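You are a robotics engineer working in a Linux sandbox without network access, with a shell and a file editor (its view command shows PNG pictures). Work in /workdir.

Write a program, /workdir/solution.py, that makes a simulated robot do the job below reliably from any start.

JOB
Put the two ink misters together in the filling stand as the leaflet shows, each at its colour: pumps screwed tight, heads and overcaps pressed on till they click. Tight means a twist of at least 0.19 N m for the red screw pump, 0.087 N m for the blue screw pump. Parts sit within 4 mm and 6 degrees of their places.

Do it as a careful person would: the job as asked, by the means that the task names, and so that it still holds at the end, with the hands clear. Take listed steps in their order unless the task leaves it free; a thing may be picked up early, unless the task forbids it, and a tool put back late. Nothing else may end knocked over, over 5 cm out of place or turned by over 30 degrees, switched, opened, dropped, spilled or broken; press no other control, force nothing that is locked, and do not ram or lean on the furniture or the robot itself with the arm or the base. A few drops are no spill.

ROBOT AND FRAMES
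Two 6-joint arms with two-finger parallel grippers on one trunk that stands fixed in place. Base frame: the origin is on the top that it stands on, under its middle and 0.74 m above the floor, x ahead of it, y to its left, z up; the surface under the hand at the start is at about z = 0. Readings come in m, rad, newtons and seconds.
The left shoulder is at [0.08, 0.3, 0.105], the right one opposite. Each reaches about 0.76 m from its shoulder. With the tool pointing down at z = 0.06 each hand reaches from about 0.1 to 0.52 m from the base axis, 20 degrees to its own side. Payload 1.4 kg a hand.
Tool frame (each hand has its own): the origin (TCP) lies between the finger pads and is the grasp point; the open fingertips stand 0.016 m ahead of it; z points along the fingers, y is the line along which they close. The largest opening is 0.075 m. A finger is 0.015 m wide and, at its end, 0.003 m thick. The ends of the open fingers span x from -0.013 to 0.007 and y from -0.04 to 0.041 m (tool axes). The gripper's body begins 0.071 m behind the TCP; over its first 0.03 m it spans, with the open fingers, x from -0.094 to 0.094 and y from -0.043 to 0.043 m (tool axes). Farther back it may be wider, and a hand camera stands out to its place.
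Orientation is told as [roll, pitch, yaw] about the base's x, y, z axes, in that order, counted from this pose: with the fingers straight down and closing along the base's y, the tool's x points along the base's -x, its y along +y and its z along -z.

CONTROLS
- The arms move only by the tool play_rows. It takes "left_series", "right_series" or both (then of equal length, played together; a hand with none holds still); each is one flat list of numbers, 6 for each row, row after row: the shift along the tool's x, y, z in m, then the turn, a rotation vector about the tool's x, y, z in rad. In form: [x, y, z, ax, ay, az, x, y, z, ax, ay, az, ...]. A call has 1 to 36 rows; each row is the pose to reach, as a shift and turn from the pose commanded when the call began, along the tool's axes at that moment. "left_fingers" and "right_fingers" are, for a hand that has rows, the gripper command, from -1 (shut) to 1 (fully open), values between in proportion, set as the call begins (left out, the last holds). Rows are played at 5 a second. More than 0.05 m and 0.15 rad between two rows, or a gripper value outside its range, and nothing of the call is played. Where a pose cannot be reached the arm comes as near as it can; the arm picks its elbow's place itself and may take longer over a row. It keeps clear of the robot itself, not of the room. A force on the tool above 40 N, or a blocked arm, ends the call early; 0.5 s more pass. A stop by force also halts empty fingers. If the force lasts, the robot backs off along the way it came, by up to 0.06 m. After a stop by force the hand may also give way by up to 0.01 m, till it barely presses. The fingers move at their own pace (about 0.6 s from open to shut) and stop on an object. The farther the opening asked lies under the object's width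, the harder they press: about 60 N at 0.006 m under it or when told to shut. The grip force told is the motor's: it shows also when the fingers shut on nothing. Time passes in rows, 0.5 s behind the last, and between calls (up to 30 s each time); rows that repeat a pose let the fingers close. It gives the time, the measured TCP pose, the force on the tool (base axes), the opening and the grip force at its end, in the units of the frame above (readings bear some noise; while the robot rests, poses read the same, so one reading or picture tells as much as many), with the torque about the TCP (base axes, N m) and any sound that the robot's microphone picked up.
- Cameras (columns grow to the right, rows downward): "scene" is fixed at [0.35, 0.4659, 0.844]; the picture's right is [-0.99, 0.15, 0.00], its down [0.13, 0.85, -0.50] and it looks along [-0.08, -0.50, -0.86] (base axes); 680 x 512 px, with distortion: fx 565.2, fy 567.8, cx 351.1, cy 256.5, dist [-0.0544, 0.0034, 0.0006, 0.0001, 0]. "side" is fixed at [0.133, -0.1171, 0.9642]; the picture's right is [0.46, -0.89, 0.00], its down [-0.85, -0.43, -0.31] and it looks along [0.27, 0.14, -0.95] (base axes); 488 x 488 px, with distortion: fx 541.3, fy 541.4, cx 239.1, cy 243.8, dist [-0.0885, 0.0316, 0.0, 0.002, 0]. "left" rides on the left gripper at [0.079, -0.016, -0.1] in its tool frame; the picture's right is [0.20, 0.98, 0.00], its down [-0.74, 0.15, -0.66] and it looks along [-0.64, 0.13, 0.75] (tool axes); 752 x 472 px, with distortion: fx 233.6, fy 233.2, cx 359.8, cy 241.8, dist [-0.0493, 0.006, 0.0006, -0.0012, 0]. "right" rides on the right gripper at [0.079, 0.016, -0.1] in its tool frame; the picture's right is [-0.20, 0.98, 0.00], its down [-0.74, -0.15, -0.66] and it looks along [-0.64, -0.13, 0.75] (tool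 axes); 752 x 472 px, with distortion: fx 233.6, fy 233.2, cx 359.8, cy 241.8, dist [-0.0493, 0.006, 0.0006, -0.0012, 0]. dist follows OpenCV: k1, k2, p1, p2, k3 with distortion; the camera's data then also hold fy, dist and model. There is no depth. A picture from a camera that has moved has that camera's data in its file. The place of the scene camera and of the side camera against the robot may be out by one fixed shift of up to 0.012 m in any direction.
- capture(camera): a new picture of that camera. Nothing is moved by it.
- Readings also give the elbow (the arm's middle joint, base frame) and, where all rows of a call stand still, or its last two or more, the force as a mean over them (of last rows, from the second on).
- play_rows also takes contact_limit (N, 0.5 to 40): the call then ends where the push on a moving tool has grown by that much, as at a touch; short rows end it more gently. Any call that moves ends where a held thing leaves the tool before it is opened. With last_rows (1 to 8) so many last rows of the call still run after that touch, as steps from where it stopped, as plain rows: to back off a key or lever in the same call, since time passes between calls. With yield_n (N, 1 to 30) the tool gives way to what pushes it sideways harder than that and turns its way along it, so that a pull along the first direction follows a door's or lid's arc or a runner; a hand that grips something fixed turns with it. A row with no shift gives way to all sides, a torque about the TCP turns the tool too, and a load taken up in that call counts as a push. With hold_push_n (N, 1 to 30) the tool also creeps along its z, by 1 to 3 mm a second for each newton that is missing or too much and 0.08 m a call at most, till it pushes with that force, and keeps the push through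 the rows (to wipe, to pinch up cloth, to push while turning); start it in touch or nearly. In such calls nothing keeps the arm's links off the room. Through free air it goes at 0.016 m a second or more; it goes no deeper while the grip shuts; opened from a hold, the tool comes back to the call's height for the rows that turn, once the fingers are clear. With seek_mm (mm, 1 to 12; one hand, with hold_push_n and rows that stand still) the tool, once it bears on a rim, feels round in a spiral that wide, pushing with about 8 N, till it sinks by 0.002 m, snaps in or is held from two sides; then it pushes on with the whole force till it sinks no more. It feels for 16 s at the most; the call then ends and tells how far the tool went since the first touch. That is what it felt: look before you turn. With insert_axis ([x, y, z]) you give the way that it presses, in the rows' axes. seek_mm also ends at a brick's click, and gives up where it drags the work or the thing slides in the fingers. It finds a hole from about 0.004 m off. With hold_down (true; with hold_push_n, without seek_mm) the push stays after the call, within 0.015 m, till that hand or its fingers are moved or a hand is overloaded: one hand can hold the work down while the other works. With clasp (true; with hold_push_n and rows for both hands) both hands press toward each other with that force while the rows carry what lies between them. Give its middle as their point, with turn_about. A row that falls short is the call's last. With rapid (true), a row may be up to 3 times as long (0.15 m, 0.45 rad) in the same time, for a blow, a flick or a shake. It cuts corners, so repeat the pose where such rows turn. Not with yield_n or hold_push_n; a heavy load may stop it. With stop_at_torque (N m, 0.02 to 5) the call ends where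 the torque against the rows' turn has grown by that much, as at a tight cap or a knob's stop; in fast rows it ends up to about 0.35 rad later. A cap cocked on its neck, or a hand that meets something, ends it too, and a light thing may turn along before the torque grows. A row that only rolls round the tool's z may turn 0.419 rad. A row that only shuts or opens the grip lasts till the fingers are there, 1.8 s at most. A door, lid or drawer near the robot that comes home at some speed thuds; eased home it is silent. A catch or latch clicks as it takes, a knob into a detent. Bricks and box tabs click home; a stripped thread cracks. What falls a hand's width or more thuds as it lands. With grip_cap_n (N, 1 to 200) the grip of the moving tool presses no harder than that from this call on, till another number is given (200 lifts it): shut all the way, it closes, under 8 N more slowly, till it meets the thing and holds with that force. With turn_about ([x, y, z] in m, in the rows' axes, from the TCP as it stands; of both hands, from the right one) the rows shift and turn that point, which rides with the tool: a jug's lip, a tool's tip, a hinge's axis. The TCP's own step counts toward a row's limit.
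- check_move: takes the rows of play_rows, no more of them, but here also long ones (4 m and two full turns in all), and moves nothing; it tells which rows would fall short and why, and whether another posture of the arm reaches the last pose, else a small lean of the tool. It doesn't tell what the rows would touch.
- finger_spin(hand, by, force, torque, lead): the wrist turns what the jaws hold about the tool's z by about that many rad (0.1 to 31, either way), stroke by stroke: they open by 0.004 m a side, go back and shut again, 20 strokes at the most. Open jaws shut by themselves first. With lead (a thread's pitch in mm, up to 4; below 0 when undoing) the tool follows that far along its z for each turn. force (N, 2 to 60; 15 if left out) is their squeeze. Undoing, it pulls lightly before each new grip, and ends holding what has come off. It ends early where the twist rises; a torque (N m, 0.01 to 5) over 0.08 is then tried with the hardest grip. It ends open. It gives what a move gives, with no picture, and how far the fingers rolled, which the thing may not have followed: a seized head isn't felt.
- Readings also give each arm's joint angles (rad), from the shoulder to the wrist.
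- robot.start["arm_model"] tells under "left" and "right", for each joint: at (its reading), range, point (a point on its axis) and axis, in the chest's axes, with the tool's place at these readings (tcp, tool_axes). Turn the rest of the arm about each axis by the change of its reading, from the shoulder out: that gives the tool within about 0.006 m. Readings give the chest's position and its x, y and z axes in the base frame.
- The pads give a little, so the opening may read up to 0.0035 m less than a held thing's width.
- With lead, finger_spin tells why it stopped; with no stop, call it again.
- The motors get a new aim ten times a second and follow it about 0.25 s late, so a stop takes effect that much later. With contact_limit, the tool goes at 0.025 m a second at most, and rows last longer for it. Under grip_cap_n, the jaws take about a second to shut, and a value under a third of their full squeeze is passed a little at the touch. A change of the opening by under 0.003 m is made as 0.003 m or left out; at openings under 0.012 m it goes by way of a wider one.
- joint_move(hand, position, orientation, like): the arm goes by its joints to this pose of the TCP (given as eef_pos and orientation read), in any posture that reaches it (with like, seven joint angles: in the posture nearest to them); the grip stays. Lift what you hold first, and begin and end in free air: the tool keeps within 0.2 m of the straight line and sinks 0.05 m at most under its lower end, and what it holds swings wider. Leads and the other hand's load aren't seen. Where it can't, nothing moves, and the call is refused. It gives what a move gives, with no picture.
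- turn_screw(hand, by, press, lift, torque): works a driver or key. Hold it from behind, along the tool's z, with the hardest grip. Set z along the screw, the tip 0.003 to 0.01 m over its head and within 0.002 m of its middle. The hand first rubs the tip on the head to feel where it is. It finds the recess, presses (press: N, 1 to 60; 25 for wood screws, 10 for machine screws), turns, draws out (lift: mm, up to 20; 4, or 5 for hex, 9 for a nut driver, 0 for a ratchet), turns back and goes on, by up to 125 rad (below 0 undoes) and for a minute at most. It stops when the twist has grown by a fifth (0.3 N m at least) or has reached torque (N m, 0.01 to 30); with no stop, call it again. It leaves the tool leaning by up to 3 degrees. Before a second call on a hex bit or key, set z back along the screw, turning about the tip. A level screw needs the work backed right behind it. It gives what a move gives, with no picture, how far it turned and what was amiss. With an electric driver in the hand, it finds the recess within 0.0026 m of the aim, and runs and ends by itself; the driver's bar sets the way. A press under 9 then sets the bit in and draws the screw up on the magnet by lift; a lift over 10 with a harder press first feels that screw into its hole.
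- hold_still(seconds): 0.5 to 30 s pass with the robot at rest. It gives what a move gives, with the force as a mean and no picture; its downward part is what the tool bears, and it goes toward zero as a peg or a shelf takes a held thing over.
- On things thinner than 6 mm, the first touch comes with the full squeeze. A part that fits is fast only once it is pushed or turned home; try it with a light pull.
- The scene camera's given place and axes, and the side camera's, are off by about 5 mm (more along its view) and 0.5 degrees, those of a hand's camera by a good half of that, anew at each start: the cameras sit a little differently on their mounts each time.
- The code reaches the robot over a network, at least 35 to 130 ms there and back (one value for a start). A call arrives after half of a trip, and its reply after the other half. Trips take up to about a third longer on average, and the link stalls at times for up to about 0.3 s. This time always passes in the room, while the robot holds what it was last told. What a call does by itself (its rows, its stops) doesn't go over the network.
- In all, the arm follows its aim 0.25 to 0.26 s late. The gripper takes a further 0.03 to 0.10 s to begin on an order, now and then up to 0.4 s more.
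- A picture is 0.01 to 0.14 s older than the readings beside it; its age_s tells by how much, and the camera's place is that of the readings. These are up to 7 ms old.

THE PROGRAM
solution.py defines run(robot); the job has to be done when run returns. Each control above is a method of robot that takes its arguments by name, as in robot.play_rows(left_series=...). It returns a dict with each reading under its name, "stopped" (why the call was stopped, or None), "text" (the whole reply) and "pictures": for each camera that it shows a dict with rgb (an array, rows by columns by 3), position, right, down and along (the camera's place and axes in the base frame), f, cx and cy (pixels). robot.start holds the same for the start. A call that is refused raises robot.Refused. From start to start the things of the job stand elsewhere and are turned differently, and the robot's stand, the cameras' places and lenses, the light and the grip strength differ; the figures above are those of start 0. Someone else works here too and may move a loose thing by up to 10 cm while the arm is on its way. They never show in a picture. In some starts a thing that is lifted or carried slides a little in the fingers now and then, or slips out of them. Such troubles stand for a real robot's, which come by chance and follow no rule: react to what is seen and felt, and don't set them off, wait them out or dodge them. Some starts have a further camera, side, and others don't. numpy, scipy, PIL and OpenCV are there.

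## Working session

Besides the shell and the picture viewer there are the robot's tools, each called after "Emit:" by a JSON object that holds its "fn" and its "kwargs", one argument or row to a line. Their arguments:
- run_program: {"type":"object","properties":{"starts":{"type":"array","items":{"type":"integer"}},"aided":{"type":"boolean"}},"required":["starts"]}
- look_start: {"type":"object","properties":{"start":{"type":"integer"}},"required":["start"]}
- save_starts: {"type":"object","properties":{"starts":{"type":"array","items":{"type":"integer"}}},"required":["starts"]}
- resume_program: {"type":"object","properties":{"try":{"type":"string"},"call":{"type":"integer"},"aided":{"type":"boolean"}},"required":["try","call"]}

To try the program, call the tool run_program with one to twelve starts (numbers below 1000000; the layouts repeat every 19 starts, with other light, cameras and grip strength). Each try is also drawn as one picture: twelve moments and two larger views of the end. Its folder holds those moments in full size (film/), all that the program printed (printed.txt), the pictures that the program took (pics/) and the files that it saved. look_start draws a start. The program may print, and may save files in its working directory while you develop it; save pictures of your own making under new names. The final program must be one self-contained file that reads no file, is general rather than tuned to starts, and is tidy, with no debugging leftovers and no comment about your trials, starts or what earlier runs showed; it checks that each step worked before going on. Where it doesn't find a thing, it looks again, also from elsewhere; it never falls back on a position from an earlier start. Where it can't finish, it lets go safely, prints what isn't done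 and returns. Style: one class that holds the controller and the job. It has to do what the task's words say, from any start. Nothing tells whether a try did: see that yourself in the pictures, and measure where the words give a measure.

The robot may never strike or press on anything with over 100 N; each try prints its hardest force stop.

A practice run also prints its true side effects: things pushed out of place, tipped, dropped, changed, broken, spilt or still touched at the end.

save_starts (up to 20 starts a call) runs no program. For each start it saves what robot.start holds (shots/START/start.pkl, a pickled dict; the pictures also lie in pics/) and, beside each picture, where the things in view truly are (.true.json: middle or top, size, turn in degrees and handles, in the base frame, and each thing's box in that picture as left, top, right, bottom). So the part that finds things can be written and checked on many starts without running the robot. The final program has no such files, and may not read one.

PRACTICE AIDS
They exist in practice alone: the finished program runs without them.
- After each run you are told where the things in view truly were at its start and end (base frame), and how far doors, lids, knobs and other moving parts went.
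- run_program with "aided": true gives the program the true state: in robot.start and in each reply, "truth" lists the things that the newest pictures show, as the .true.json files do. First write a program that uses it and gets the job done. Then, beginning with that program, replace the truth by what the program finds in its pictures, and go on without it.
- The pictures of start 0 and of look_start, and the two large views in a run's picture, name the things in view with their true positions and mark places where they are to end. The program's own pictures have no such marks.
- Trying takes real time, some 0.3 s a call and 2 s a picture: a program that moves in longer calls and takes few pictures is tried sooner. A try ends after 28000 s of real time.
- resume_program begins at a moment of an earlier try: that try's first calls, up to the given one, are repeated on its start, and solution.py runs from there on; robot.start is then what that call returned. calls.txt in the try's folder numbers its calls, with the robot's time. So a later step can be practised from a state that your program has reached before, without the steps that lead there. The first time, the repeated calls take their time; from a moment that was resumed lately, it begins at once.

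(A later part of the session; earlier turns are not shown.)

```bash
cd /workdir; wc -l src/*.py; cat src/10_head.py src/20_view.py
```

```text
  193 src/10_head.py
  186 src/20_view.py
  157 src/30_shapes.py
  241 src/40_seeing.py
  135 src/45_planning.py
  953 src/50_control.py
 1865 total
"""Puts the two ink misters together in the filling stand."""
from contextlib import suppress
from itertools import product
from types import SimpleNamespace as Record

import cv2
import numpy as np
from scipy.spatial import ConvexHull

HANDS = ("left", "right")
JOINTS = [0, 1, 3, 4, 5, 6]
UP = np.array([0.0, 0.0, 1.0])
DOWN = np.diag([-1.0, 1.0, -1.0])
MAT_Z = 0.008
GRID = 0.02

# The parts in the leaflet's order: their size, where and how hard they are gripped (height on the part, depth in the
# fingers), how far they are lifted, and the height of their foot when they are home.
PARTS = {
    "bottle": Record(width=0.034, length=0.086, height=0.058, depth=0.004, force=20, lift=0.055, seat=0.012),
    "pump": Record(width=0.027, length=0.030, height=0.0115, depth=0.009, force=18, lift=0.085, seat=0.089),
    "head": Record(width=0.014, length=0.013, height=0.0075, depth=0.0125, force=30, lift=0.03, seat=0.114),
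    "cap": Record(width=0.0255, length=0.031, height=0.017, depth=0.008, force=12, lift=0.045, seat=0.104),
}
SMALL = ("head", "cap")
# The open ends of the small parts: radii inside the hollow and on its rim (shares of the width), and how dark it is.
HOLLOWS = {"head": ((0.03, 0.08), 0.33, 0.42), "cap": ((0.1, 0.22, 0.33), 0.45, 0.32)}
# Where each colour belongs in the stand and hangs in the rack, and the heights of their tops and of a mister's rims.
HOLES = {"red": np.array([-0.045, 0.008, 0.004]), "blue": np.array([0.045, 0.008, 0.004])}
HOOKS = {"red": np.array([-0.033, 0, 0]), "blue": np.array([0.033, 0, 0])}
STAND_Z, RACK_Z, NECK_Z, STEP_Z, STEM_Z, HEAD_Z = 0.038, 0.082, 0.098, 0.111, 0.119, 0.127
# What has to clear a rim on the way in: the height on the part, the rim's height, how closely it is aimed, how deep it
# is led, with what push, and how far below the rim it is then.
ENTRIES = {"bottle": [(0, STAND_Z, 0.0006, 0.008, 0, 0.003)],
           "pump": [(-0.063, NECK_Z, 0.0015, 0.009, 0, 0.002), (0, NECK_Z, 0.0006, 0.005, 7, 0.0017)],
           "head": [(0, STEM_Z, 0.0004, 0.008, 0, 0.0017)],
           "cap": [(0, HEAD_Z, 0.0012, 0.007, 0, 0.002), (0, STEP_Z, 0.0006, 0.008, 0, 0.0017)]}
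# Screwing: how high a pump stands on its thread at first, where the fingertips hold it, and the twists (N m).
THREAD, GRIP_Z = 0.006, 0.105
TIGHT, WRIST_FRICTION = {"red": 0.19, "blue": 0.087}, 0.11

# The joints: stiffness (N m / rad), friction as the lag that it causes, and a shaking that frees them of it (rad).
STIFFNESS = np.array([80.0, 80.0, 80.0, 10.0, 10.0, 10.0])
FRICTION = np.array([0.006, 0.014, 0.017, 0.015, 0.015, 0.013])
SHAKE = (np.linspace(1, 0.15, 26) * (-1) ** np.arange(26))[:, None] * [0.022, 0.05, -0.054, 0.05, 0.048, 0.044]
LINK_MASSES = (1.24, 0.85, 0.46, 0.35, 0.6)
WRIST = np.array([-0.044, 0.0, -0.165])

# Errors of an arm: base shift and turn, joint zeros, sag, backlash, gear ratio, camera shift and turn.
ERROR_MEAN = np.r_[0, 0, -0.002, 0, -0.012, 0, np.zeros(6), 0, 0.001, 0.0006, 0.0055, 0.004, 0,
                   -0.003, -0.0008, -0.0005, -0.0004, -0.0018, -0.0012, np.zeros(12)]
ERROR_SPREAD = np.r_[0.02, 0.02, 0.005, 0.005, 0.008, 0.3, 0.006, 0.006, 0.006, 0.03, 0.03, 0.03,
                     1e-5, 0.0005, 0.0005, 0.002, 0.002, 1e-5, [0.0006] * 6, [0.004] * 6,
                     [0.003] * 3, [0.005] * 3]
# The left hand's poses for views of the board: x, y, z, heading, lean and the lean's heading. It parks in the last.
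SURVEY = ((0.28, 0.32, 0.165, -0.3, 0.05, 0), (0.25, 0.3, 0.17, 0.6, 0.1, 0), (0.22, 0.27, 0.17, -0.7, 0.1, -0.3),
          (0.22, 0.17, 0.165, -0.3, 0.05, -0.5), (0.3, 0.16, 0.175, -1.2, 0.25, -0.9),
          (0.38, 0.22, 0.165, -1.5, 0.2, 0.3), (0.36, 0.3, 0.17, -0.8, 0.3, -0.6), (0.26, 0.36, 0.165, -0.6, 0.05, 0))
# The covariance of what the calibration doesn't explain of a camera's pose.
POSE_NOISE = np.diag([0.0005, 0.0005, 0.0003, 0.0012, 0.001, 0.0015]) ** 2


# ---------------------------------------------------------------- geometry

def unit(v):
    v = np.asarray(v, float)
    return v / np.maximum(np.linalg.norm(v, axis=-1, keepdims=True), 1e-12)


def turn(w):
    """Rotation matrices of rotation vectors."""
    w = np.asarray(w, float)
    angle = np.linalg.norm(w, axis=-1)[..., None, None]
    k = np.cross(np.eye(3), unit(w)[..., None, :])
    return np.eye(3) + np.sin(angle) * k + (1 - np.cos(angle)) * (k @ k)


def turn_of(r):
    """Rotation vectors of rotation matrices."""
    v = np.stack([r[..., 2, 1] - r[..., 1, 2], r[..., 0, 2] - r[..., 2, 0], r[..., 1, 0] - r[..., 0, 1]], -1) / 2
    angle = np.arctan2(np.linalg.norm(v, axis=-1), (np.trace(r, axis1=-2, axis2=-1) - 1) / 2)
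    return unit(v) * angle[..., None]


def inverse(r):
    return np.swapaxes(r, -1, -2)


def apply(r, v):
    return (r @ np.asarray(v, float)[..., None])[..., 0]


def about(axis, angle):
    return turn(np.asarray(angle, float)[..., None] * np.eye(3)[axis])


def nearest_rotation(m):
    u, _, vt = np.linalg.svd(m)
    return u @ vt


def righting(axis):
    """The least turn that sets an axis upright."""
    return turn(unit(np.cross(axis, UP)) * np.arccos(np.clip(axis[2], -1, 1)))


def wrap(x, period):
    return (x + period / 2) % period - period / 2


# ---------------------------------------------------------------- arms

def make_arm(start, hand):
    model = start["arm_model"][hand]
    chest, axes = np.array(start["chest position"]), nearest_rotation(np.array(start["chest axes"]).T)
    return Record(at=np.array(model["at"])[JOINTS], limits=np.array(model["range"])[JOINTS],
                  points=np.array(model["point"])[JOINTS] @ axes.T + chest,
                  axes=unit(np.array(model["axis"])[JOINTS] @ axes.T),
                  tcp=axes @ model["tcp"] + chest, tool=axes @ nearest_rotation(np.array(model["tool_axes"]).T),
                  errors=ERROR_MEAN.copy(), spread=np.diag(ERROR_SPREAD ** 2), shots=[])


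def chain(arm, q):
    """The tool's place and axes, and a point and the direction of every joint's axis."""
    steps = turn(arm.axes * (q - arm.at)[..., None])
    r, t = np.eye(3), np.zeros(np.shape(q)[:-1] + (3,))
    points, axes = [], []
    for i in range(6):
        points.append(apply(r, arm.points[i]) + t)
        r = r @ steps[..., i, :, :]
        axes.append(apply(r, arm.axes[i]))
        t = points[-1] - apply(r, arm.points[i])
    return apply(r, arm.tcp) + t, r @ arm.tool, np.stack(points, -2), np.stack(axes, -2)


def jacobian(p, points, axes):
    return inverse(np.concatenate([np.cross(axes, p[..., None, :] - points), axes], -1))


def gravity_torques(arm, q):
    _, r, points, axes = chain(arm, q)
    centres = [(points[..., i, :] + points[..., i + 1, :]) / 2 for i in range(1, 5)]
    centres.append(points[..., 5, :] + 0.04 * r[..., 2])
    torques = np.zeros(np.shape(q))
    for k, (centre, mass) in enumerate(zip(centres, LINK_MASSES)):
        moments = np.cross(centre[..., None, :] - points, -9.81 * mass * UP)
        torques[..., :k + 2] += (moments * axes).sum(-1)[..., :k + 2]
    return torques


def true_chain(arm, q, play=0.0):
    """Like chain, with the arm's calibrated errors; play tells which side of its backlash a joint is on."""
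    e = arm.errors
    p, r, points, axes = chain(arm, q + e[6:12] + e[12:18] * gravity_torques(arm, q) + e[18:24] * play
                               + e[24:30] * (q - arm.at))
    tilt = turn(e[3:6])
    return p @ tilt.T + e[:3], tilt @ r, points @ tilt.T + e[:3], axes @ tilt.T


def solve_joints(arm, p, r, q=None, model=true_chain, rounds=12):
    """Joint angles for tool poses, and how far (rad) they stay inside their limits; below 0 is out of reach."""
    p = np.asarray(p, float)
    shape = np.broadcast_shapes(p.shape[:-1], r.shape[:-2])
    if q is None:
        q = np.broadcast_to(arm.at, shape + (6,)).copy()
        wrist = p + apply(r, WRIST) - arm.points[0]
        rest = arm.points[4] - arm.points[0]
        swing = np.arctan2(wrist[..., 1], wrist[..., 0]) - np.arctan2(rest[1], rest[0])
        spin = inverse(about(2, swing) @ arm.tool) @ r
        q[..., 0] += swing * arm.axes[0, 2]
        q[..., 5] += (np.arctan2(spin[..., 1, 0] - spin[..., 0, 1], spin[..., 0, 0] + spin[..., 1, 1])
                      * (arm.axes[5] @ arm.tool[:, 2]))
    weights = np.array([1, 1, 1, 0.2, 0.2, 0.2])
    for _ in range(rounds):
        p1, r1, points, axes = model(arm, q)
        miss = np.concatenate([p - p1, turn_of(r @ inverse(r1))], -1) * weights
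        if np.abs(miss).max() < 1e-5:
            break
        j = jacobian(p1, points, axes) * weights[:, None]
        step = apply(inverse(j), np.linalg.solve(j @ inverse(j) + 2e-6 * np.eye(6), miss[..., None])[..., 0])
        q = q + step * np.minimum(1, 0.5 / (np.abs(step).max(-1, keepdims=True) + 1e-12))
    room = np.minimum(q - arm.limits[:, 0], arm.limits[:, 1] - q).min(-1)
    return q, np.where(np.linalg.norm(miss, axis=-1) < 3e-4, room, -1.0)


def hand_pose(heading, lean=0.0, lean_heading=None):
    """Tool axes with the camera looking toward heading and the fingers leaning from straight down."""
    heading = np.asarray(heading, float)
    way = heading if lean_heading is None else np.asarray(lean_heading, float)
    axis = np.stack([np.sin(way), -np.cos(way), 0 * way], -1)
    return turn(axis * np.asarray(lean, float)[..., None]) @ about(2, heading) @ DOWN


# ---------------------------------------------------------------- pictures

def make_view(picture):
    fx, fy = picture["f"], picture.get("fy", picture["f"])
    lens = np.array([[fx, 0, picture["cx"]], [0, fy, picture["cy"]], [0, 0, 1.0]])
    rgb = np.ascontiguousarray(picture["rgb"])
    return Record(rgb=rgb, smooth=blur(rgb, 0.7), t=np.array(picture["position"], float),
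                  r=nearest_rotation(np.array([picture["right"], picture["down"], picture["along"]]).T),
                  lens=lens, dist=np.array(picture.get("dist", np.zeros(5)), float))


def to_pixels(view, c):
    z = np.maximum(c[..., 2], 1e-3)
    x, y = c[..., 0] / z, c[..., 1] / z
    k1, k2, p1, p2, k3 = view.dist
    s = np.minimum(x * x + y * y, 4.5)
    gain = 1 + s * (k1 + s * (k2 + s * k3))
    u = x * gain + 2 * p1 * x * y + p2 * (s + 2 * np.minimum(x * x, 4.5))
    v = y * gain + 2 * p2 * x * y + p1 * (s + 2 * np.minimum(y * y, 4.5))
    return np.stack([view.lens[0, 0] * u + view.lens[0, 2], view.lens[1, 1] * v + view.lens[1, 2]], -1)


def project(view, points):
    return to_pixels(view, (points - view.t) @ view.r)


def rays(view, pixels):
    """Directions of the lines of sight through pixels."""
    pixels = np.asarray(pixels, float).reshape(-1, 1, 2)
    if not len(pixels):
        return np.zeros((0, 3))
    xy = cv2.undistortPointsIter(pixels, view.lens, view.dist, None, None, (3, 30, 1e-6))[:, 0]
    return unit(np.c_[xy, np.ones(len(xy))]) @ view.r.T


def at_height(view, directions, z):
    return view.t + directions * ((z - view.t[2]) / np.minimum(directions[:, 2], -1e-3))[:, None]


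def sample(image, pixels):
    """The image's values at sub-pixel places, zero outside."""
    flat = np.clip(pixels.reshape(-1, 2), -9, 9999).astype(np.float32)
    padded = np.vstack([flat, np.zeros((1000 - len(flat) % 1000, 2), np.float32)]).reshape(-1, 1000, 2)
    values = cv2.remap(image, padded, None, cv2.INTER_LINEAR, borderMode=cv2.BORDER_CONSTANT)
    return values.reshape(-1, *image.shape[2:])[:len(flat)].reshape(pixels.shape[:-1] + image.shape[2:])


def blur(image, sigma):
    return cv2.GaussianBlur(image, (0, 0), sigma)


def grow(mask, pixels):
    return cv2.dilate(mask.astype(np.uint8), np.ones((2 * pixels + 1,) * 2, np.uint8)) > 0


# ---------------------------------------------------------------- the board's grid as a gauge

def grid_lines(view):
    """The strength of thin bright lines on plain grey ground, and where that ground is."""
    rgb = view.rgb.astype(np.float32)
    tone = np.log(blur(rgb, 1.5) + 4)
    grey = np.log(rgb @ np.float32([0.3, 0.5, 0.2]) + 4)
    smooth = blur(grey, 1.5)
    plain = ((np.abs(tone[..., 0] - tone[..., 1] + 0.03) < 0.16) & (np.abs(tone[..., 2] - tone[..., 1] + 0.04) < 0.2)
             & (tone[..., 1] > 3.3) & (np.hypot(cv2.Sobel(smooth, -1, 1, 0), cv2.Sobel(smooth, -1, 0, 1)) < 0.24))
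    plain = (~grow(~plain, 4)).astype(np.float32)
    plain[:3], plain[-3:], plain[:, :3], plain[:, -3:] = 0, 0, 0, 0
    return (blur(grey, 0.8) - blur(grey, 2.5)) * plain, plain


def search_grid(view, lines, plain, span, yaw_span):
    """Turns and lifts the view till the lines it sees are evenly spaced, then shifts it onto the nearest ones."""
    noise = np.sqrt(blur(lines ** 2, 15) / np.maximum(blur(plain, 15), 0.05))
    directions = rays(view, np.argwhere((lines > 1.6 * noise) & (plain > 0))[:, ::-1])
    directions = directions[np.linalg.norm(at_height(view, directions, MAT_Z) - view.t, axis=1) < 0.4]
    if len(directions) < 200:
        return 0.0
    directions = directions[::len(directions) // 2000 + 1].astype(np.float32)

    def waves(tries):
        d = (about(2, tries[:, 2]) @ turn(tries[:, :3] * [1, 1, 0])).astype(np.float32) @ directions.T
        scale = ((MAT_Z - view.t[2]) * (1 + tries[:, 3]) * 2 * np.pi / GRID).astype(np.float32)
        phase = d[:, :2] / np.minimum(d[:, 2:], -1e-3) * scale[:, None, None]
        return np.cos(phase).mean(2) + 1j * np.sin(phase).mean(2)

    def best_of(tries):
        found = np.concatenate([waves(tries[i:i + 200]) for i in range(0, len(tries), 200)])
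        k = np.sqrt(np.abs(found)).sum(1).argmax()
        return tries[k], found[k]

    tilts, yaws = (np.arange(-np.ceil(s / 0.025), np.ceil(s / 0.025) + 1) * 0.025 for s in (span, yaw_span))
    best, wave = best_of(np.array(np.meshgrid(tilts, tilts, yaws, [-0.04, 0, 0.04])).reshape(4, -1).T)
    for step in (0.012, 0.012, 0.006, 0.006, 0.003):
        best, wave = best_of(best + np.array(np.meshgrid(*[[-step, 0, step]] * 4)).reshape(4, -1).T)
    view.r = about(2, best[2]) @ turn(best[:3] * [1, 1, 0]) @ view.r
    view.t = view.t + np.r_[wrap(-np.angle(wave) * GRID / 2 / np.pi - view.t[:2], GRID), (view.t[2] - MAT_Z) * best[3]]
    return np.abs(wave).min() * np.sqrt(len(directions))


def fit_grid(view, lines, plain, spread):
    """Refines the view's pose on the grid's lines. Returns the information matrix, or None if too few are seen."""
    nodes = np.array(np.meshgrid(np.arange(-19, 20), np.arange(-19, 20), [0])).reshape(3, -1).T
    nodes = (nodes + np.round(view.t / GRID) * [1, 1, 0]) * GRID + MAT_Z * UP
    ways = np.repeat(np.eye(3)[:2], len(nodes), 0)
    middles = np.vstack([nodes, nodes]) + ways * GRID / 2
    seen = ((sample(plain, project(view, middles)) > 0.5) & ((middles - view.t) @ view.r[:, 2] > 0.03)
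            & (np.linalg.norm(middles - view.t, axis=1) < 0.45))
    middles, ways = middles[seen], ways[seen]
    if len(middles) < 12:
        return None
    t0, r0, stiffness = view.t, view.r, np.linalg.inv(spread)
    for reach in (5, 3, 2):
        along = project(view, middles[:, None] + ways[:, None] * np.linspace(-0.009, 0.009, 19)[:, None])
        length = np.linalg.norm(along[:, -1] - along[:, 0], axis=1)
        normals = unit(along[:, -1] - along[:, 0])[:, ::-1] * [-1, 1]
        offsets = np.arange(-reach - 0.5, reach + 0.51, 0.5)
        probes = along[:, :, None] + normals[:, None, None] * offsets[:, None]
        profile = sample(lines, probes).mean(1)
        k = profile[:, 1:-1].argmax(1) + 1
        before, peak, after = (profile[np.arange(len(k)), k + i] for i in (-1, 0, 1))
        found = offsets[k] + np.clip((before - after) / np.minimum(before - 2 * peak + after, -1e-9), -2, 2) / 4
        target = (along[:, 9] * normals).sum(1) + found
        good = (peak > 0.003) & (peak >= before) & (peak >= after) & (length > 7)
        good &= sample(plain, probes).mean((1, 2)) > 0.7
        trust = good * np.clip(peak / 0.012, 0, 1) ** 2 * np.clip(length / 20, 0, 1) / 0.35 ** 2
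        for _ in range(4):
            c = (middles - view.t) @ view.r
            pixels = to_pixels(view, c)
            miss = target - (pixels * normals).sum(1)
            slope = np.stack([((to_pixels(view, c + 1e-5 * e) - pixels) * normals).sum(1) / 1e-5
                              for e in np.eye(3)], 1) @ view.r.T
            j = np.c_[-slope, np.cross(slope, middles - view.t)]
            weights = trust / (1 + (4 * miss / reach) ** 2) ** 2
            information = j.T @ (j * weights[:, None])
            drift = np.r_[view.t - t0, turn_of(view.r @ r0.T)]
            step = np.linalg.solve(information + stiffness, j.T @ (weights * miss) - stiffness @ drift)
            view.t, view.r = view.t + step[:3], turn(step[3:]) @ view.r
    if (good & (np.abs(miss) < 0.6)).sum() < max(12, 0.62 * good.sum()):
        view.t, view.r = t0, r0
        return None
    return information


def camera_pose(arm, shot):
    """Where a hand's camera truly is for the joint readings of a shot, and how that depends on the arm's errors."""
    e = arm.errors
    p, r, points, axes = true_chain(arm, shot.q, shot.play)
    t = p + apply(r, shot.mount_t + e[30:33])
    joints = jacobian(t, points, axes)
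    j = np.zeros(np.shape(t)[:-1] + (6, 36))
    j[..., :6] = np.eye(6)
    j[..., :3, 3:6] = -np.cross(np.eye(3), (t - e[:3])[..., None, :])
    for k, factor in enumerate((np.ones(6), gravity_torques(arm, shot.q), shot.play, shot.q - arm.at)):
        j[..., 6 * k + 6:6 * k + 12] = joints * factor[..., None, :]
    j[..., :3, 30:33] = j[..., 3:, 33:] = r
    return t, r @ turn(e[33:]) @ shot.mount_r, j


def calibrate(arm, rounds=3):
    """Fits the arm's errors to all its shots. The frame of the job is that of the board's grid."""
    shots = Record(**{key: np.array([vars(shot)[key] for shot in arm.shots]) for key in vars(arm.shots[0])})
    weights = np.linalg.inv(np.linalg.inv(shots.information + np.eye(6)) + POSE_NOISE)
    for _ in range(rounds):
        t, r, j = camera_pose(arm, shots)
        miss = np.c_[shots.t - t, turn_of(shots.r @ inverse(r))]
        trust = weights / (1 + (miss * apply(weights, miss)).sum(1) / 40)[:, None, None]
        arm.spread = np.linalg.inv((inverse(j) @ trust @ j).sum(0) + np.diag(ERROR_SPREAD ** -2))
        arm.errors = arm.errors + arm.spread @ (apply(inverse(j) @ trust, miss).sum(0)
                                                - (arm.errors - ERROR_MEAN) / ERROR_SPREAD ** 2)


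def gauge(view, spread):
    """Sets the view's pose by the grid, given its covariance. Returns the information matrix, or None."""
    t, r, doubt = view.t, view.r, np.sqrt(np.diag(spread))
    lines, plain = grid_lines(view)
    information = fit_grid(view, lines, plain, spread) if doubt[:3].max() < 0.003 else None
    if information is None and search_grid(view, lines, plain, 2.5 * doubt[3:5].max(), min(2.5 * doubt[5], 0.78)) > 6:
        information = fit_grid(view, lines, plain, spread + 25 * POSE_NOISE)
    if information is not None:
        miss = np.r_[view.t - t, turn_of(view.r @ r.T)]
        if miss @ np.linalg.solve(spread + np.linalg.inv(information + np.eye(6)), miss) < 40:
            return information
    view.t, view.r = t, r
    return None
```

```bash
cd /workdir; cat src/40_seeing.py; cat /tmp/x.py; cat dv.py
```

```text
# ---------------------------------------------------------------- finding things by their outlines

TINTS = {"red": np.float32([0.55, -1, 0.45]), "blue": np.float32([0, -1, 1]), "wood": np.float32([0.35, 0.3, -0.65])}
# In pixels: how far inside its true outline a tint seems to end, and the reaches of a wide search for edges.
EDGE_BIAS, WIDE = 0.3, (9, 6, 4, 3, 2)


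def tinge(rgb, tint):
    """How strongly colours show a tint; above 0.2 they are of it."""
    return rgb @ TINTS[tint] / (rgb.mean(-1) + 12)


def glancing(piece, points, eye):
    """Which points lie on the far rim of an end that is seen so flatly that it loses its tint in the shade."""
    sights, offsets = unit(eye - points), points - piece.centre
    ends = np.sign(offsets[:, 2]) * (np.abs(offsets[:, 2]) > np.ptp(piece.points[:, 2]) / 2 - 0.0013)
    return (0 < ends * sights[:, 2]) & (ends * sights[:, 2] < 0.55) & ((offsets * sights)[:, :2].sum(1) < -0.002)


def outline(view, thing, others):
    """Points on the thing's visible colour edges (in its own frame), with their tints and outward normals. A bottle
    is known by its top; only from close behind its foot is it known by its lower body."""
    eye, found = (view.t - thing.t) @ thing.r, []
    behind = thing.kind == "bottle" and eye[2] < 0 and np.linalg.norm(eye) < 0.15
    shaded = behind or thing.kind != "bottle" and np.linalg.norm(middle_of(thing) - view.tool[0]) < 0.028
    for piece in thing.pieces:
        c = (piece.points - eye) @ thing.r.T @ view.r
        if piece.edged == behind or c[:, 2].min() < 0.015:
            continue
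        flat = c[:, :2] / c[:, 2:] * view.lens[0, 0]
        ring = cv2.convexHull(flat.astype(np.float32), returnPoints=False)[:, 0]
        ring = np.r_[ring, ring[0]]
        sides = np.diff(flat[ring], axis=0)
        marks = np.r_[0, np.cumsum(np.linalg.norm(sides, axis=1))]
        if cv2.contourArea(flat[ring].astype(np.float32)) < 1.4 * marks[-1]:
            continue
        wanted = np.arange(0.5, marks[-1], max(2.0, marks[-1] / 60))
        points = np.stack([np.interp(wanted, marks, piece.points[ring, i]) for i in range(3)], 1)
        outward = unit(sides[np.searchsorted(marks, wanted) - 1])[:, ::-1] * [1, -1]
        kept = ~(shaded & glancing(piece, points, eye))
        found.append((points[kept], outward[kept], np.full(kept.sum(), id(piece))))
    if not found:
        return None
    points, outward, pieces = map(np.concatenate, zip(*found))
    c = (points - eye) @ thing.r.T @ view.r
    pixels, pixel = to_pixels(view, c), np.c_[outward, 0 * c[:, 0]] * c[:, 2:] / view.lens[0, 0]
    good = ((pixels > 6) & (pixels < np.array(view.rgb.shape[1::-1]) - 7)).all(1) & (np.abs(c[:, 0]) < 2 * c[:, 2])
    if good.sum() < 6:
        return None
    inner, outer = (cast([thing] + others + view.gripper, view.t, unit(c + k * pixel) @ view.r.T) for k in (-1, 3))
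    white = inner.tints == ""
    good &= (inner.pieces == pieces) & (outer.depths > np.linalg.norm(c, axis=1) - 0.012)
    good &= np.where(white, outer.tints == thing.colour, outer.tints != inner.tints)
    normals = unit(to_pixels(view, c + pixel[:, [1, 0, 2]] * [1, -1, 0]) - pixels)[:, ::-1] * [-1, 1]
    normals[white] *= -1
    tints = np.where(white, outer.tints, inner.tints)
    return Record(view=view, points=points[good], normals=normals[good], tints=tints[good]) if good.sum() >= 6 else None


def find_edges(edge, pixels, reach):
    """How far along each normal (pixels) the tint ends; NaN where it doesn't."""
    offsets = np.arange(-reach - 2.5, reach + 2.6, 0.5)
    rgb = sample(edge.view.smooth, pixels[:, None] + edge.normals[:, None] * offsets[:, None]).astype(np.float32)
    signal = np.einsum("nkc,nc->nk", rgb, np.array([TINTS[tint] for tint in edge.tints]))
    share = signal / (rgb.mean(-1) + 12)
    drop = signal[:, 3:-7] + signal[:, 4:-6] - signal[:, 6:-4] - signal[:, 7:-3]
    crossing = (share[:, 1:-9] > 0.2) & (share[:, 9:-1] < 0.55 * share[:, 1:-9])
    k = (drop * crossing / (1 + (offsets[5:-5] / reach) ** 2)).argmax(1)
    near = np.clip(k[:, None] + np.arange(-3, 4), 0, drop.shape[1] - 1)
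    weights = np.take_along_axis(drop, near, 1)
    weights = np.maximum(weights - 0.5 * weights.max(1, keepdims=True), 1e-9)
    return np.where(crossing.any(1), (offsets[5:-5][near] * weights).sum(1) / weights.sum(1) + EDGE_BIAS, np.nan)


def fit_thing(thing, views, others, doubt, reaches=(5, 3, 2)):
    """A copy of the thing with its outline drawn onto the edges in the views. doubt is the covariance of its pose;
    the copy's support is the share of the expected edges that were found."""
    fit, stiffness, misses = Record(**vars(thing)), np.linalg.inv(doubt), []
    for k, reach in enumerate(reaches):
        if k % 2 == 0:
            edges = [edge for edge in (outline(view, fit, others) for view in views) if edge]
        for edge in edges:
            pixels = project(edge.view, edge.points @ fit.r.T + fit.t)
            edge.target = (pixels * edge.normals).sum(1) + find_edges(edge, pixels, reach)
        for _ in range(2):
            information, pull = stiffness.copy(), -stiffness @ np.r_[fit.t - thing.t, turn_of(fit.r @ thing.r.T)]
            misses = []
            for edge in edges:
                view, lever = edge.view, edge.points @ fit.r.T
                along = (project(view, lever + fit.t + 1e-5 * np.eye(4, 3)[:, None]) * edge.normals).sum(-1)
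                slope, miss = (along[:3] - along[3]).T / 1e-5, np.nan_to_num(edge.target - along[3], nan=99)
                j = np.c_[slope, np.cross(lever, slope), edge.normals, np.ones(len(miss))]
                weights = (1 + (1.5 * miss / reach) ** 2) ** -2
                h, g = j.T @ (j * weights[:, None]), j.T @ (weights * miss)
                own = np.linalg.inv(h[6:, 6:] + np.diag([view.slack ** -2 if views[1:] else 10.0] * 2 + [10.0]))
                information += h[:6, :6] - h[:6, 6:] @ own @ h[6:, :6]
                pull += g[:6] - h[:6, 6:] @ own @ g[6:]
                misses += list(miss - j[:, 6:] @ own @ g[6:] / 2)
            step = np.linalg.solve(information, pull)
            fit.t, fit.r = fit.t + step[:3], turn(step[3:]) @ fit.r
    fit.expected, fit.sightings = len(misses), len(edges)
    fit.support = np.exp(-np.square(misses) / 2).sum() / (len(misses) + 4)
    return fit


def resting_doubt(thing, shift=0.006):
    """The covariance of a resting thing's pose."""
    upright = abs(thing.r[2, 2]) > 0.7 and thing.kind != "stand"
    sink, tilt = (0.001, 0.05) if aslant(thing) else (0.00005, 0.002 if thing.seated else 0.0005)
    return np.diag([shift, shift, sink, tilt, tilt, 0.01 if upright else 20 * shift]) ** 2


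def pivoted(doubt, lever):
    """A pose's covariance, from that of a point that lies by lever away from its origin."""
    shift = np.eye(6)
    shift[:3, 3:] = np.cross(np.eye(3), lever)
    return shift @ doubt @ shift.T


def wedging_doubt():
    """The covariance of a bottle's pose that may have tipped in its hole."""
    return pivoted(np.diag([0.001, 0.001, 0.002, 0.08, 0.08, 0.01]) ** 2, 0.015 * UP)


def favoured(fit, freer):
    """The freer of two fits only if the views clearly favour it."""
    return freer if freer.support > fit.support + 0.1 else fit


def blobs(views, tint, known):
    """The patches of a tint that the known things don't explain, as (eye, directions, angular radii) of each view."""
    found = []
    for view in views:
        mask = tinge(view.smooth.astype(np.float32), tint) > 0.2
        explained = np.zeros_like(mask)
        explained[mask] = cast(known + view.gripper, view.t, rays(view, np.argwhere(mask)[:, ::-1])).tints == tint
        _, _, stats, centres = cv2.connectedComponentsWithStats((mask & ~grow(explained, 2)).astype(np.uint8))
        big = np.flatnonzero(stats[1:, 4] >= 12) + 1
        directions = rays(view, centres[big])
        sizes = np.sqrt(stats[big, 4] / np.pi * (directions @ view.r[:, 2]) ** 3) / view.lens[0, 0]
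        found += [(view.t, directions, sizes)] * bool(len(big))
    return found


def guesses(thing, views, known):
    """The resting poses of the thing that most views agree on."""
    pieces = [piece for piece in thing.pieces if piece.tint in ("ink", "red", "blue")]
    seen = {tint: blobs(views, tint, known) for tint in {tint_of(thing, piece) for piece in pieces}}
    level = [other for other in known if other.kind != "leaflet"]
    for tilt, height, turns in RESTS[thing.kind]:
        hangs = thing.kind == "pump" and not tilt
        floors = [RACK_Z] if hangs else [MAT_Z] if thing.kind == "stand" else [0, MAT_Z, 0.014, STAND_Z, RACK_Z]
        ts, rs, feet = [np.zeros((0, 3))], [], []
        spins = about(2, np.arange(turns) * 2 * np.pi / turns)
        for r, piece, floor in product(spins @ about(1, tilt), pieces[:2], floors):
            for eye, directions, _ in seen[tint_of(thing, piece)]:
                rise = floor + height + r[2] @ piece.centre - eye[2]
                ts.append(eye + directions * rise / np.minimum(directions[:, 2:], -1e-3) - r @ piece.centre)
                rs += [r] * len(directions)
                feet += [MAT_Z if hangs else floor] * len(directions)
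        ts, rs = np.concatenate(ts), np.reshape(rs, (-1, 3, 3))
        middles = ts + rs @ pieces[0].centre
        good = clearance(level, np.c_[middles[:, :2], np.array(feet) - 0.001], 0.001) < 0
        good &= (clearance(known, middles, 0.001) > 0) & (np.abs(middles[:, :2] - [0.35, 0]) < [0.3, 0.62]).all(1)
        ts, rs = ts[good], rs[good]
        votes = np.zeros(len(ts))
        for piece in pieces:
            for eye, directions, sizes in seen[tint_of(thing, piece)]:
                ways = ts + rs @ piece.centre - eye
                far = np.linalg.norm(ways, axis=1, keepdims=True)
                aside = (far ** 2 - (ways @ directions.T) ** 2) / (0.002 + 0.4 * piece.girth) ** 2
                votes += np.exp(-aside - (np.log(sizes * far / piece.girth + 0.1) / 0.45) ** 2).max(1)
        for _ in range(5 if turns == 1 else 12):
            if not len(votes) or votes.max() < 0.02:
                break
            k = votes.argmax()
            votes[(np.linalg.norm(ts - ts[k], axis=1) < 0.008) & (np.abs(rs - rs[k]).max((1, 2)) < 0.2)] = 0
            yield make_thing(thing.kind, thing.colour, ts[k], rs[k])


def best_views(thing, views, others, count):
    edges = [edge for edge in (outline(view, thing, others) for view in views) if edge]
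    edges.sort(key=lambda edge: -len(edge.points) / np.linalg.norm(edge.view.t - thing.t) / edge.view.slack)
    return [edge.view for edge in edges[:count]]


def leaning(fit, views, known):
    """A part fitted anew, free to lean and to rise."""
    if fit.kind == "stand" or fit.sightings < 2:
        return fit
    doubt = pivoted(np.diag([0.004] * 3 + [0.2] * 3) ** 2, middle_of(fit) - fit.t)
    return fit_thing(fit, best_views(fit, views, known, 8), known, doubt, (8, 6, 5, 4, 3, 2))


def search(thing, views, known):
    """Fits of the thing at the resting poses whose outlines the views show best."""
    fits = [fit_thing(guess, best_views(guess, views, known, 5), known, resting_doubt(guess), (8, 6, 4, 3))
            for guess in guesses(thing, views, known)]
    return [fit_thing(fit, best_views(fit, views, known, 8), known, resting_doubt(fit))
            for fit in fits if fit.support > 0.25]


def best_fit(fits):
    return max(fits, key=lambda fit: fit.support, default=None)


def find_board(views):
    """The middle of the grey board."""
    xs, ys = np.arange(0, 0.7, 0.004), np.arange(-0.75, 0.75, 0.004)
    cells = np.stack(np.broadcast_arrays(xs[:, None], ys, MAT_Z), -1)
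    votes, counts = np.zeros(cells.shape[:2]), np.full(cells.shape[:2], 0.5)
    for view in views:
        pixels = project(view, cells)
        rgb = sample(view.smooth, pixels).astype(np.float32)
        seen = (rgb.max(-1) > 0) & (pixels[..., 1] < view.lens[1, 2]) & ((cells - view.t) @ view.r[:, 2] > 0.05)
        votes += seen * np.where(tinge(rgb, "wood") > 0.12, -1, 1)
        counts += seen
    cover = cv2.boxFilter(votes / counts, -1, (211, 85), borderType=cv2.BORDER_CONSTANT)
    i, j = np.unravel_index(cover.argmax(), cover.shape)
    return np.array([xs[i], ys[j], 0])


def hollowness(thing, views, others):
    """Evidence (-2 to 2) that the foot of a cap or head is its open end: in its weakest colour, a hollow is much darker
    than the rim round it."""
    part, (inside, rim, limit), evidence = PARTS[thing.kind], HOLLOWS[thing.kind], 0.0
    face = (about(2, np.arange(16) * np.pi / 8)[:, 0] * np.r_[inside, rim][:, None, None] * part.width).reshape(-1, 3)
    for sign, height in ((1, 0), (-1, part.length)):
        points, votes, weights = (face + height * UP) @ thing.r.T + thing.t, 0.0, 0.0
        for view in views:
            far, facing = np.linalg.norm(points - view.t, axis=1), sign * unit(points[0] - view.t) @ thing.r[:, 2]
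            size, rgb = facing * part.width / far[0] * view.lens[0, 0], sample(view.smooth, project(view, points))
            if (facing > 0.4 and size > 9 and rgb.max(1).min() > 0
                    and (cast(others + view.gripper, view.t, unit(points - view.t)).depths > far).all()):
                weakest, weight = rgb.min(1) + 2.0, min(size / (0.4 * part.width * 1000 + 5), 1.5) ** 2
                ratio = np.percentile(weakest[:-16], 12) / np.median(weakest[-16:])
                votes, weights = votes + weight * np.clip(np.log(limit / ratio) / 0.5, -1, 1), weights + weight
        evidence += sign * votes / max(weights, 1)
    return evidence


from dv import *
import glob
for run in sorted(os.listdir('runs')):
    if run<'034' or not os.path.exists(f'runs/{run}/ck/v17.pkl'): continue
    d=load(f'runs/{run}/ck/v17.pkl')
    if len(d['room'])<2 or not d['view'].truth: continue
    T={}
    for k in range(1,17):
        try: T.update({t['name']:t for t in load(f'runs/{run}/ck/v{k}.pkl')['view'].truth})
        except Exception: pass
    if 'filling stand' not in T: continue
    w=(d['things']['stand',None].t-T['filling stand']['centre'])*[1,1,0]
    b=T['mister project board']
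    print(run,((d['room'][1].t-w-b['centre'])*1000)[:2].round(),b['centre'][:2],b['size'][:2],b['yaw'], 'leaf',((np.array(T['mister leaflet']['centre'])-b['centre'])*1000)[:2].round() if 'mister leaflet' in T else '')
from devbase import *
import pv
from show import sheet,tag,bright
from pv import draw,crop,true_things
def V(run,k):
    d=load(f'/workdir/runs/{run}/ck/v{k}.pkl')
    for th in list(d['things'].values())+d['room']+d['view'].gripper:
        if len(th.pieces)==len(SHAPES[th.kind]): th.pieces=SHAPES[th.kind]
    return Record(**d)
def truth_of(d):
    T={t['name']:t for t in d.view.truth}
    return T
def TT(d,W):
    return true_things({t['name']:t for t in d.view.truth},W)
import re
def calls(run):
    return {int(m[2]):int(m[1]) for m in re.finditer(r'look #(\d+) call (\d+)',open(f'/workdir/runs/{run}/log.txt').read())}
def near(run,c):
    N=calls(run); return V(run,N[min(N,key=lambda k:(abs(k-c),k))])
def posed(d,key):
    th=d.things[key]
    if d.held and d.held.thing is th: th=carried(carried and d.held,*d.view.tool)
    return th,[t for t in d.things.values() if t is not d.things[key] and t.t is not None]
```

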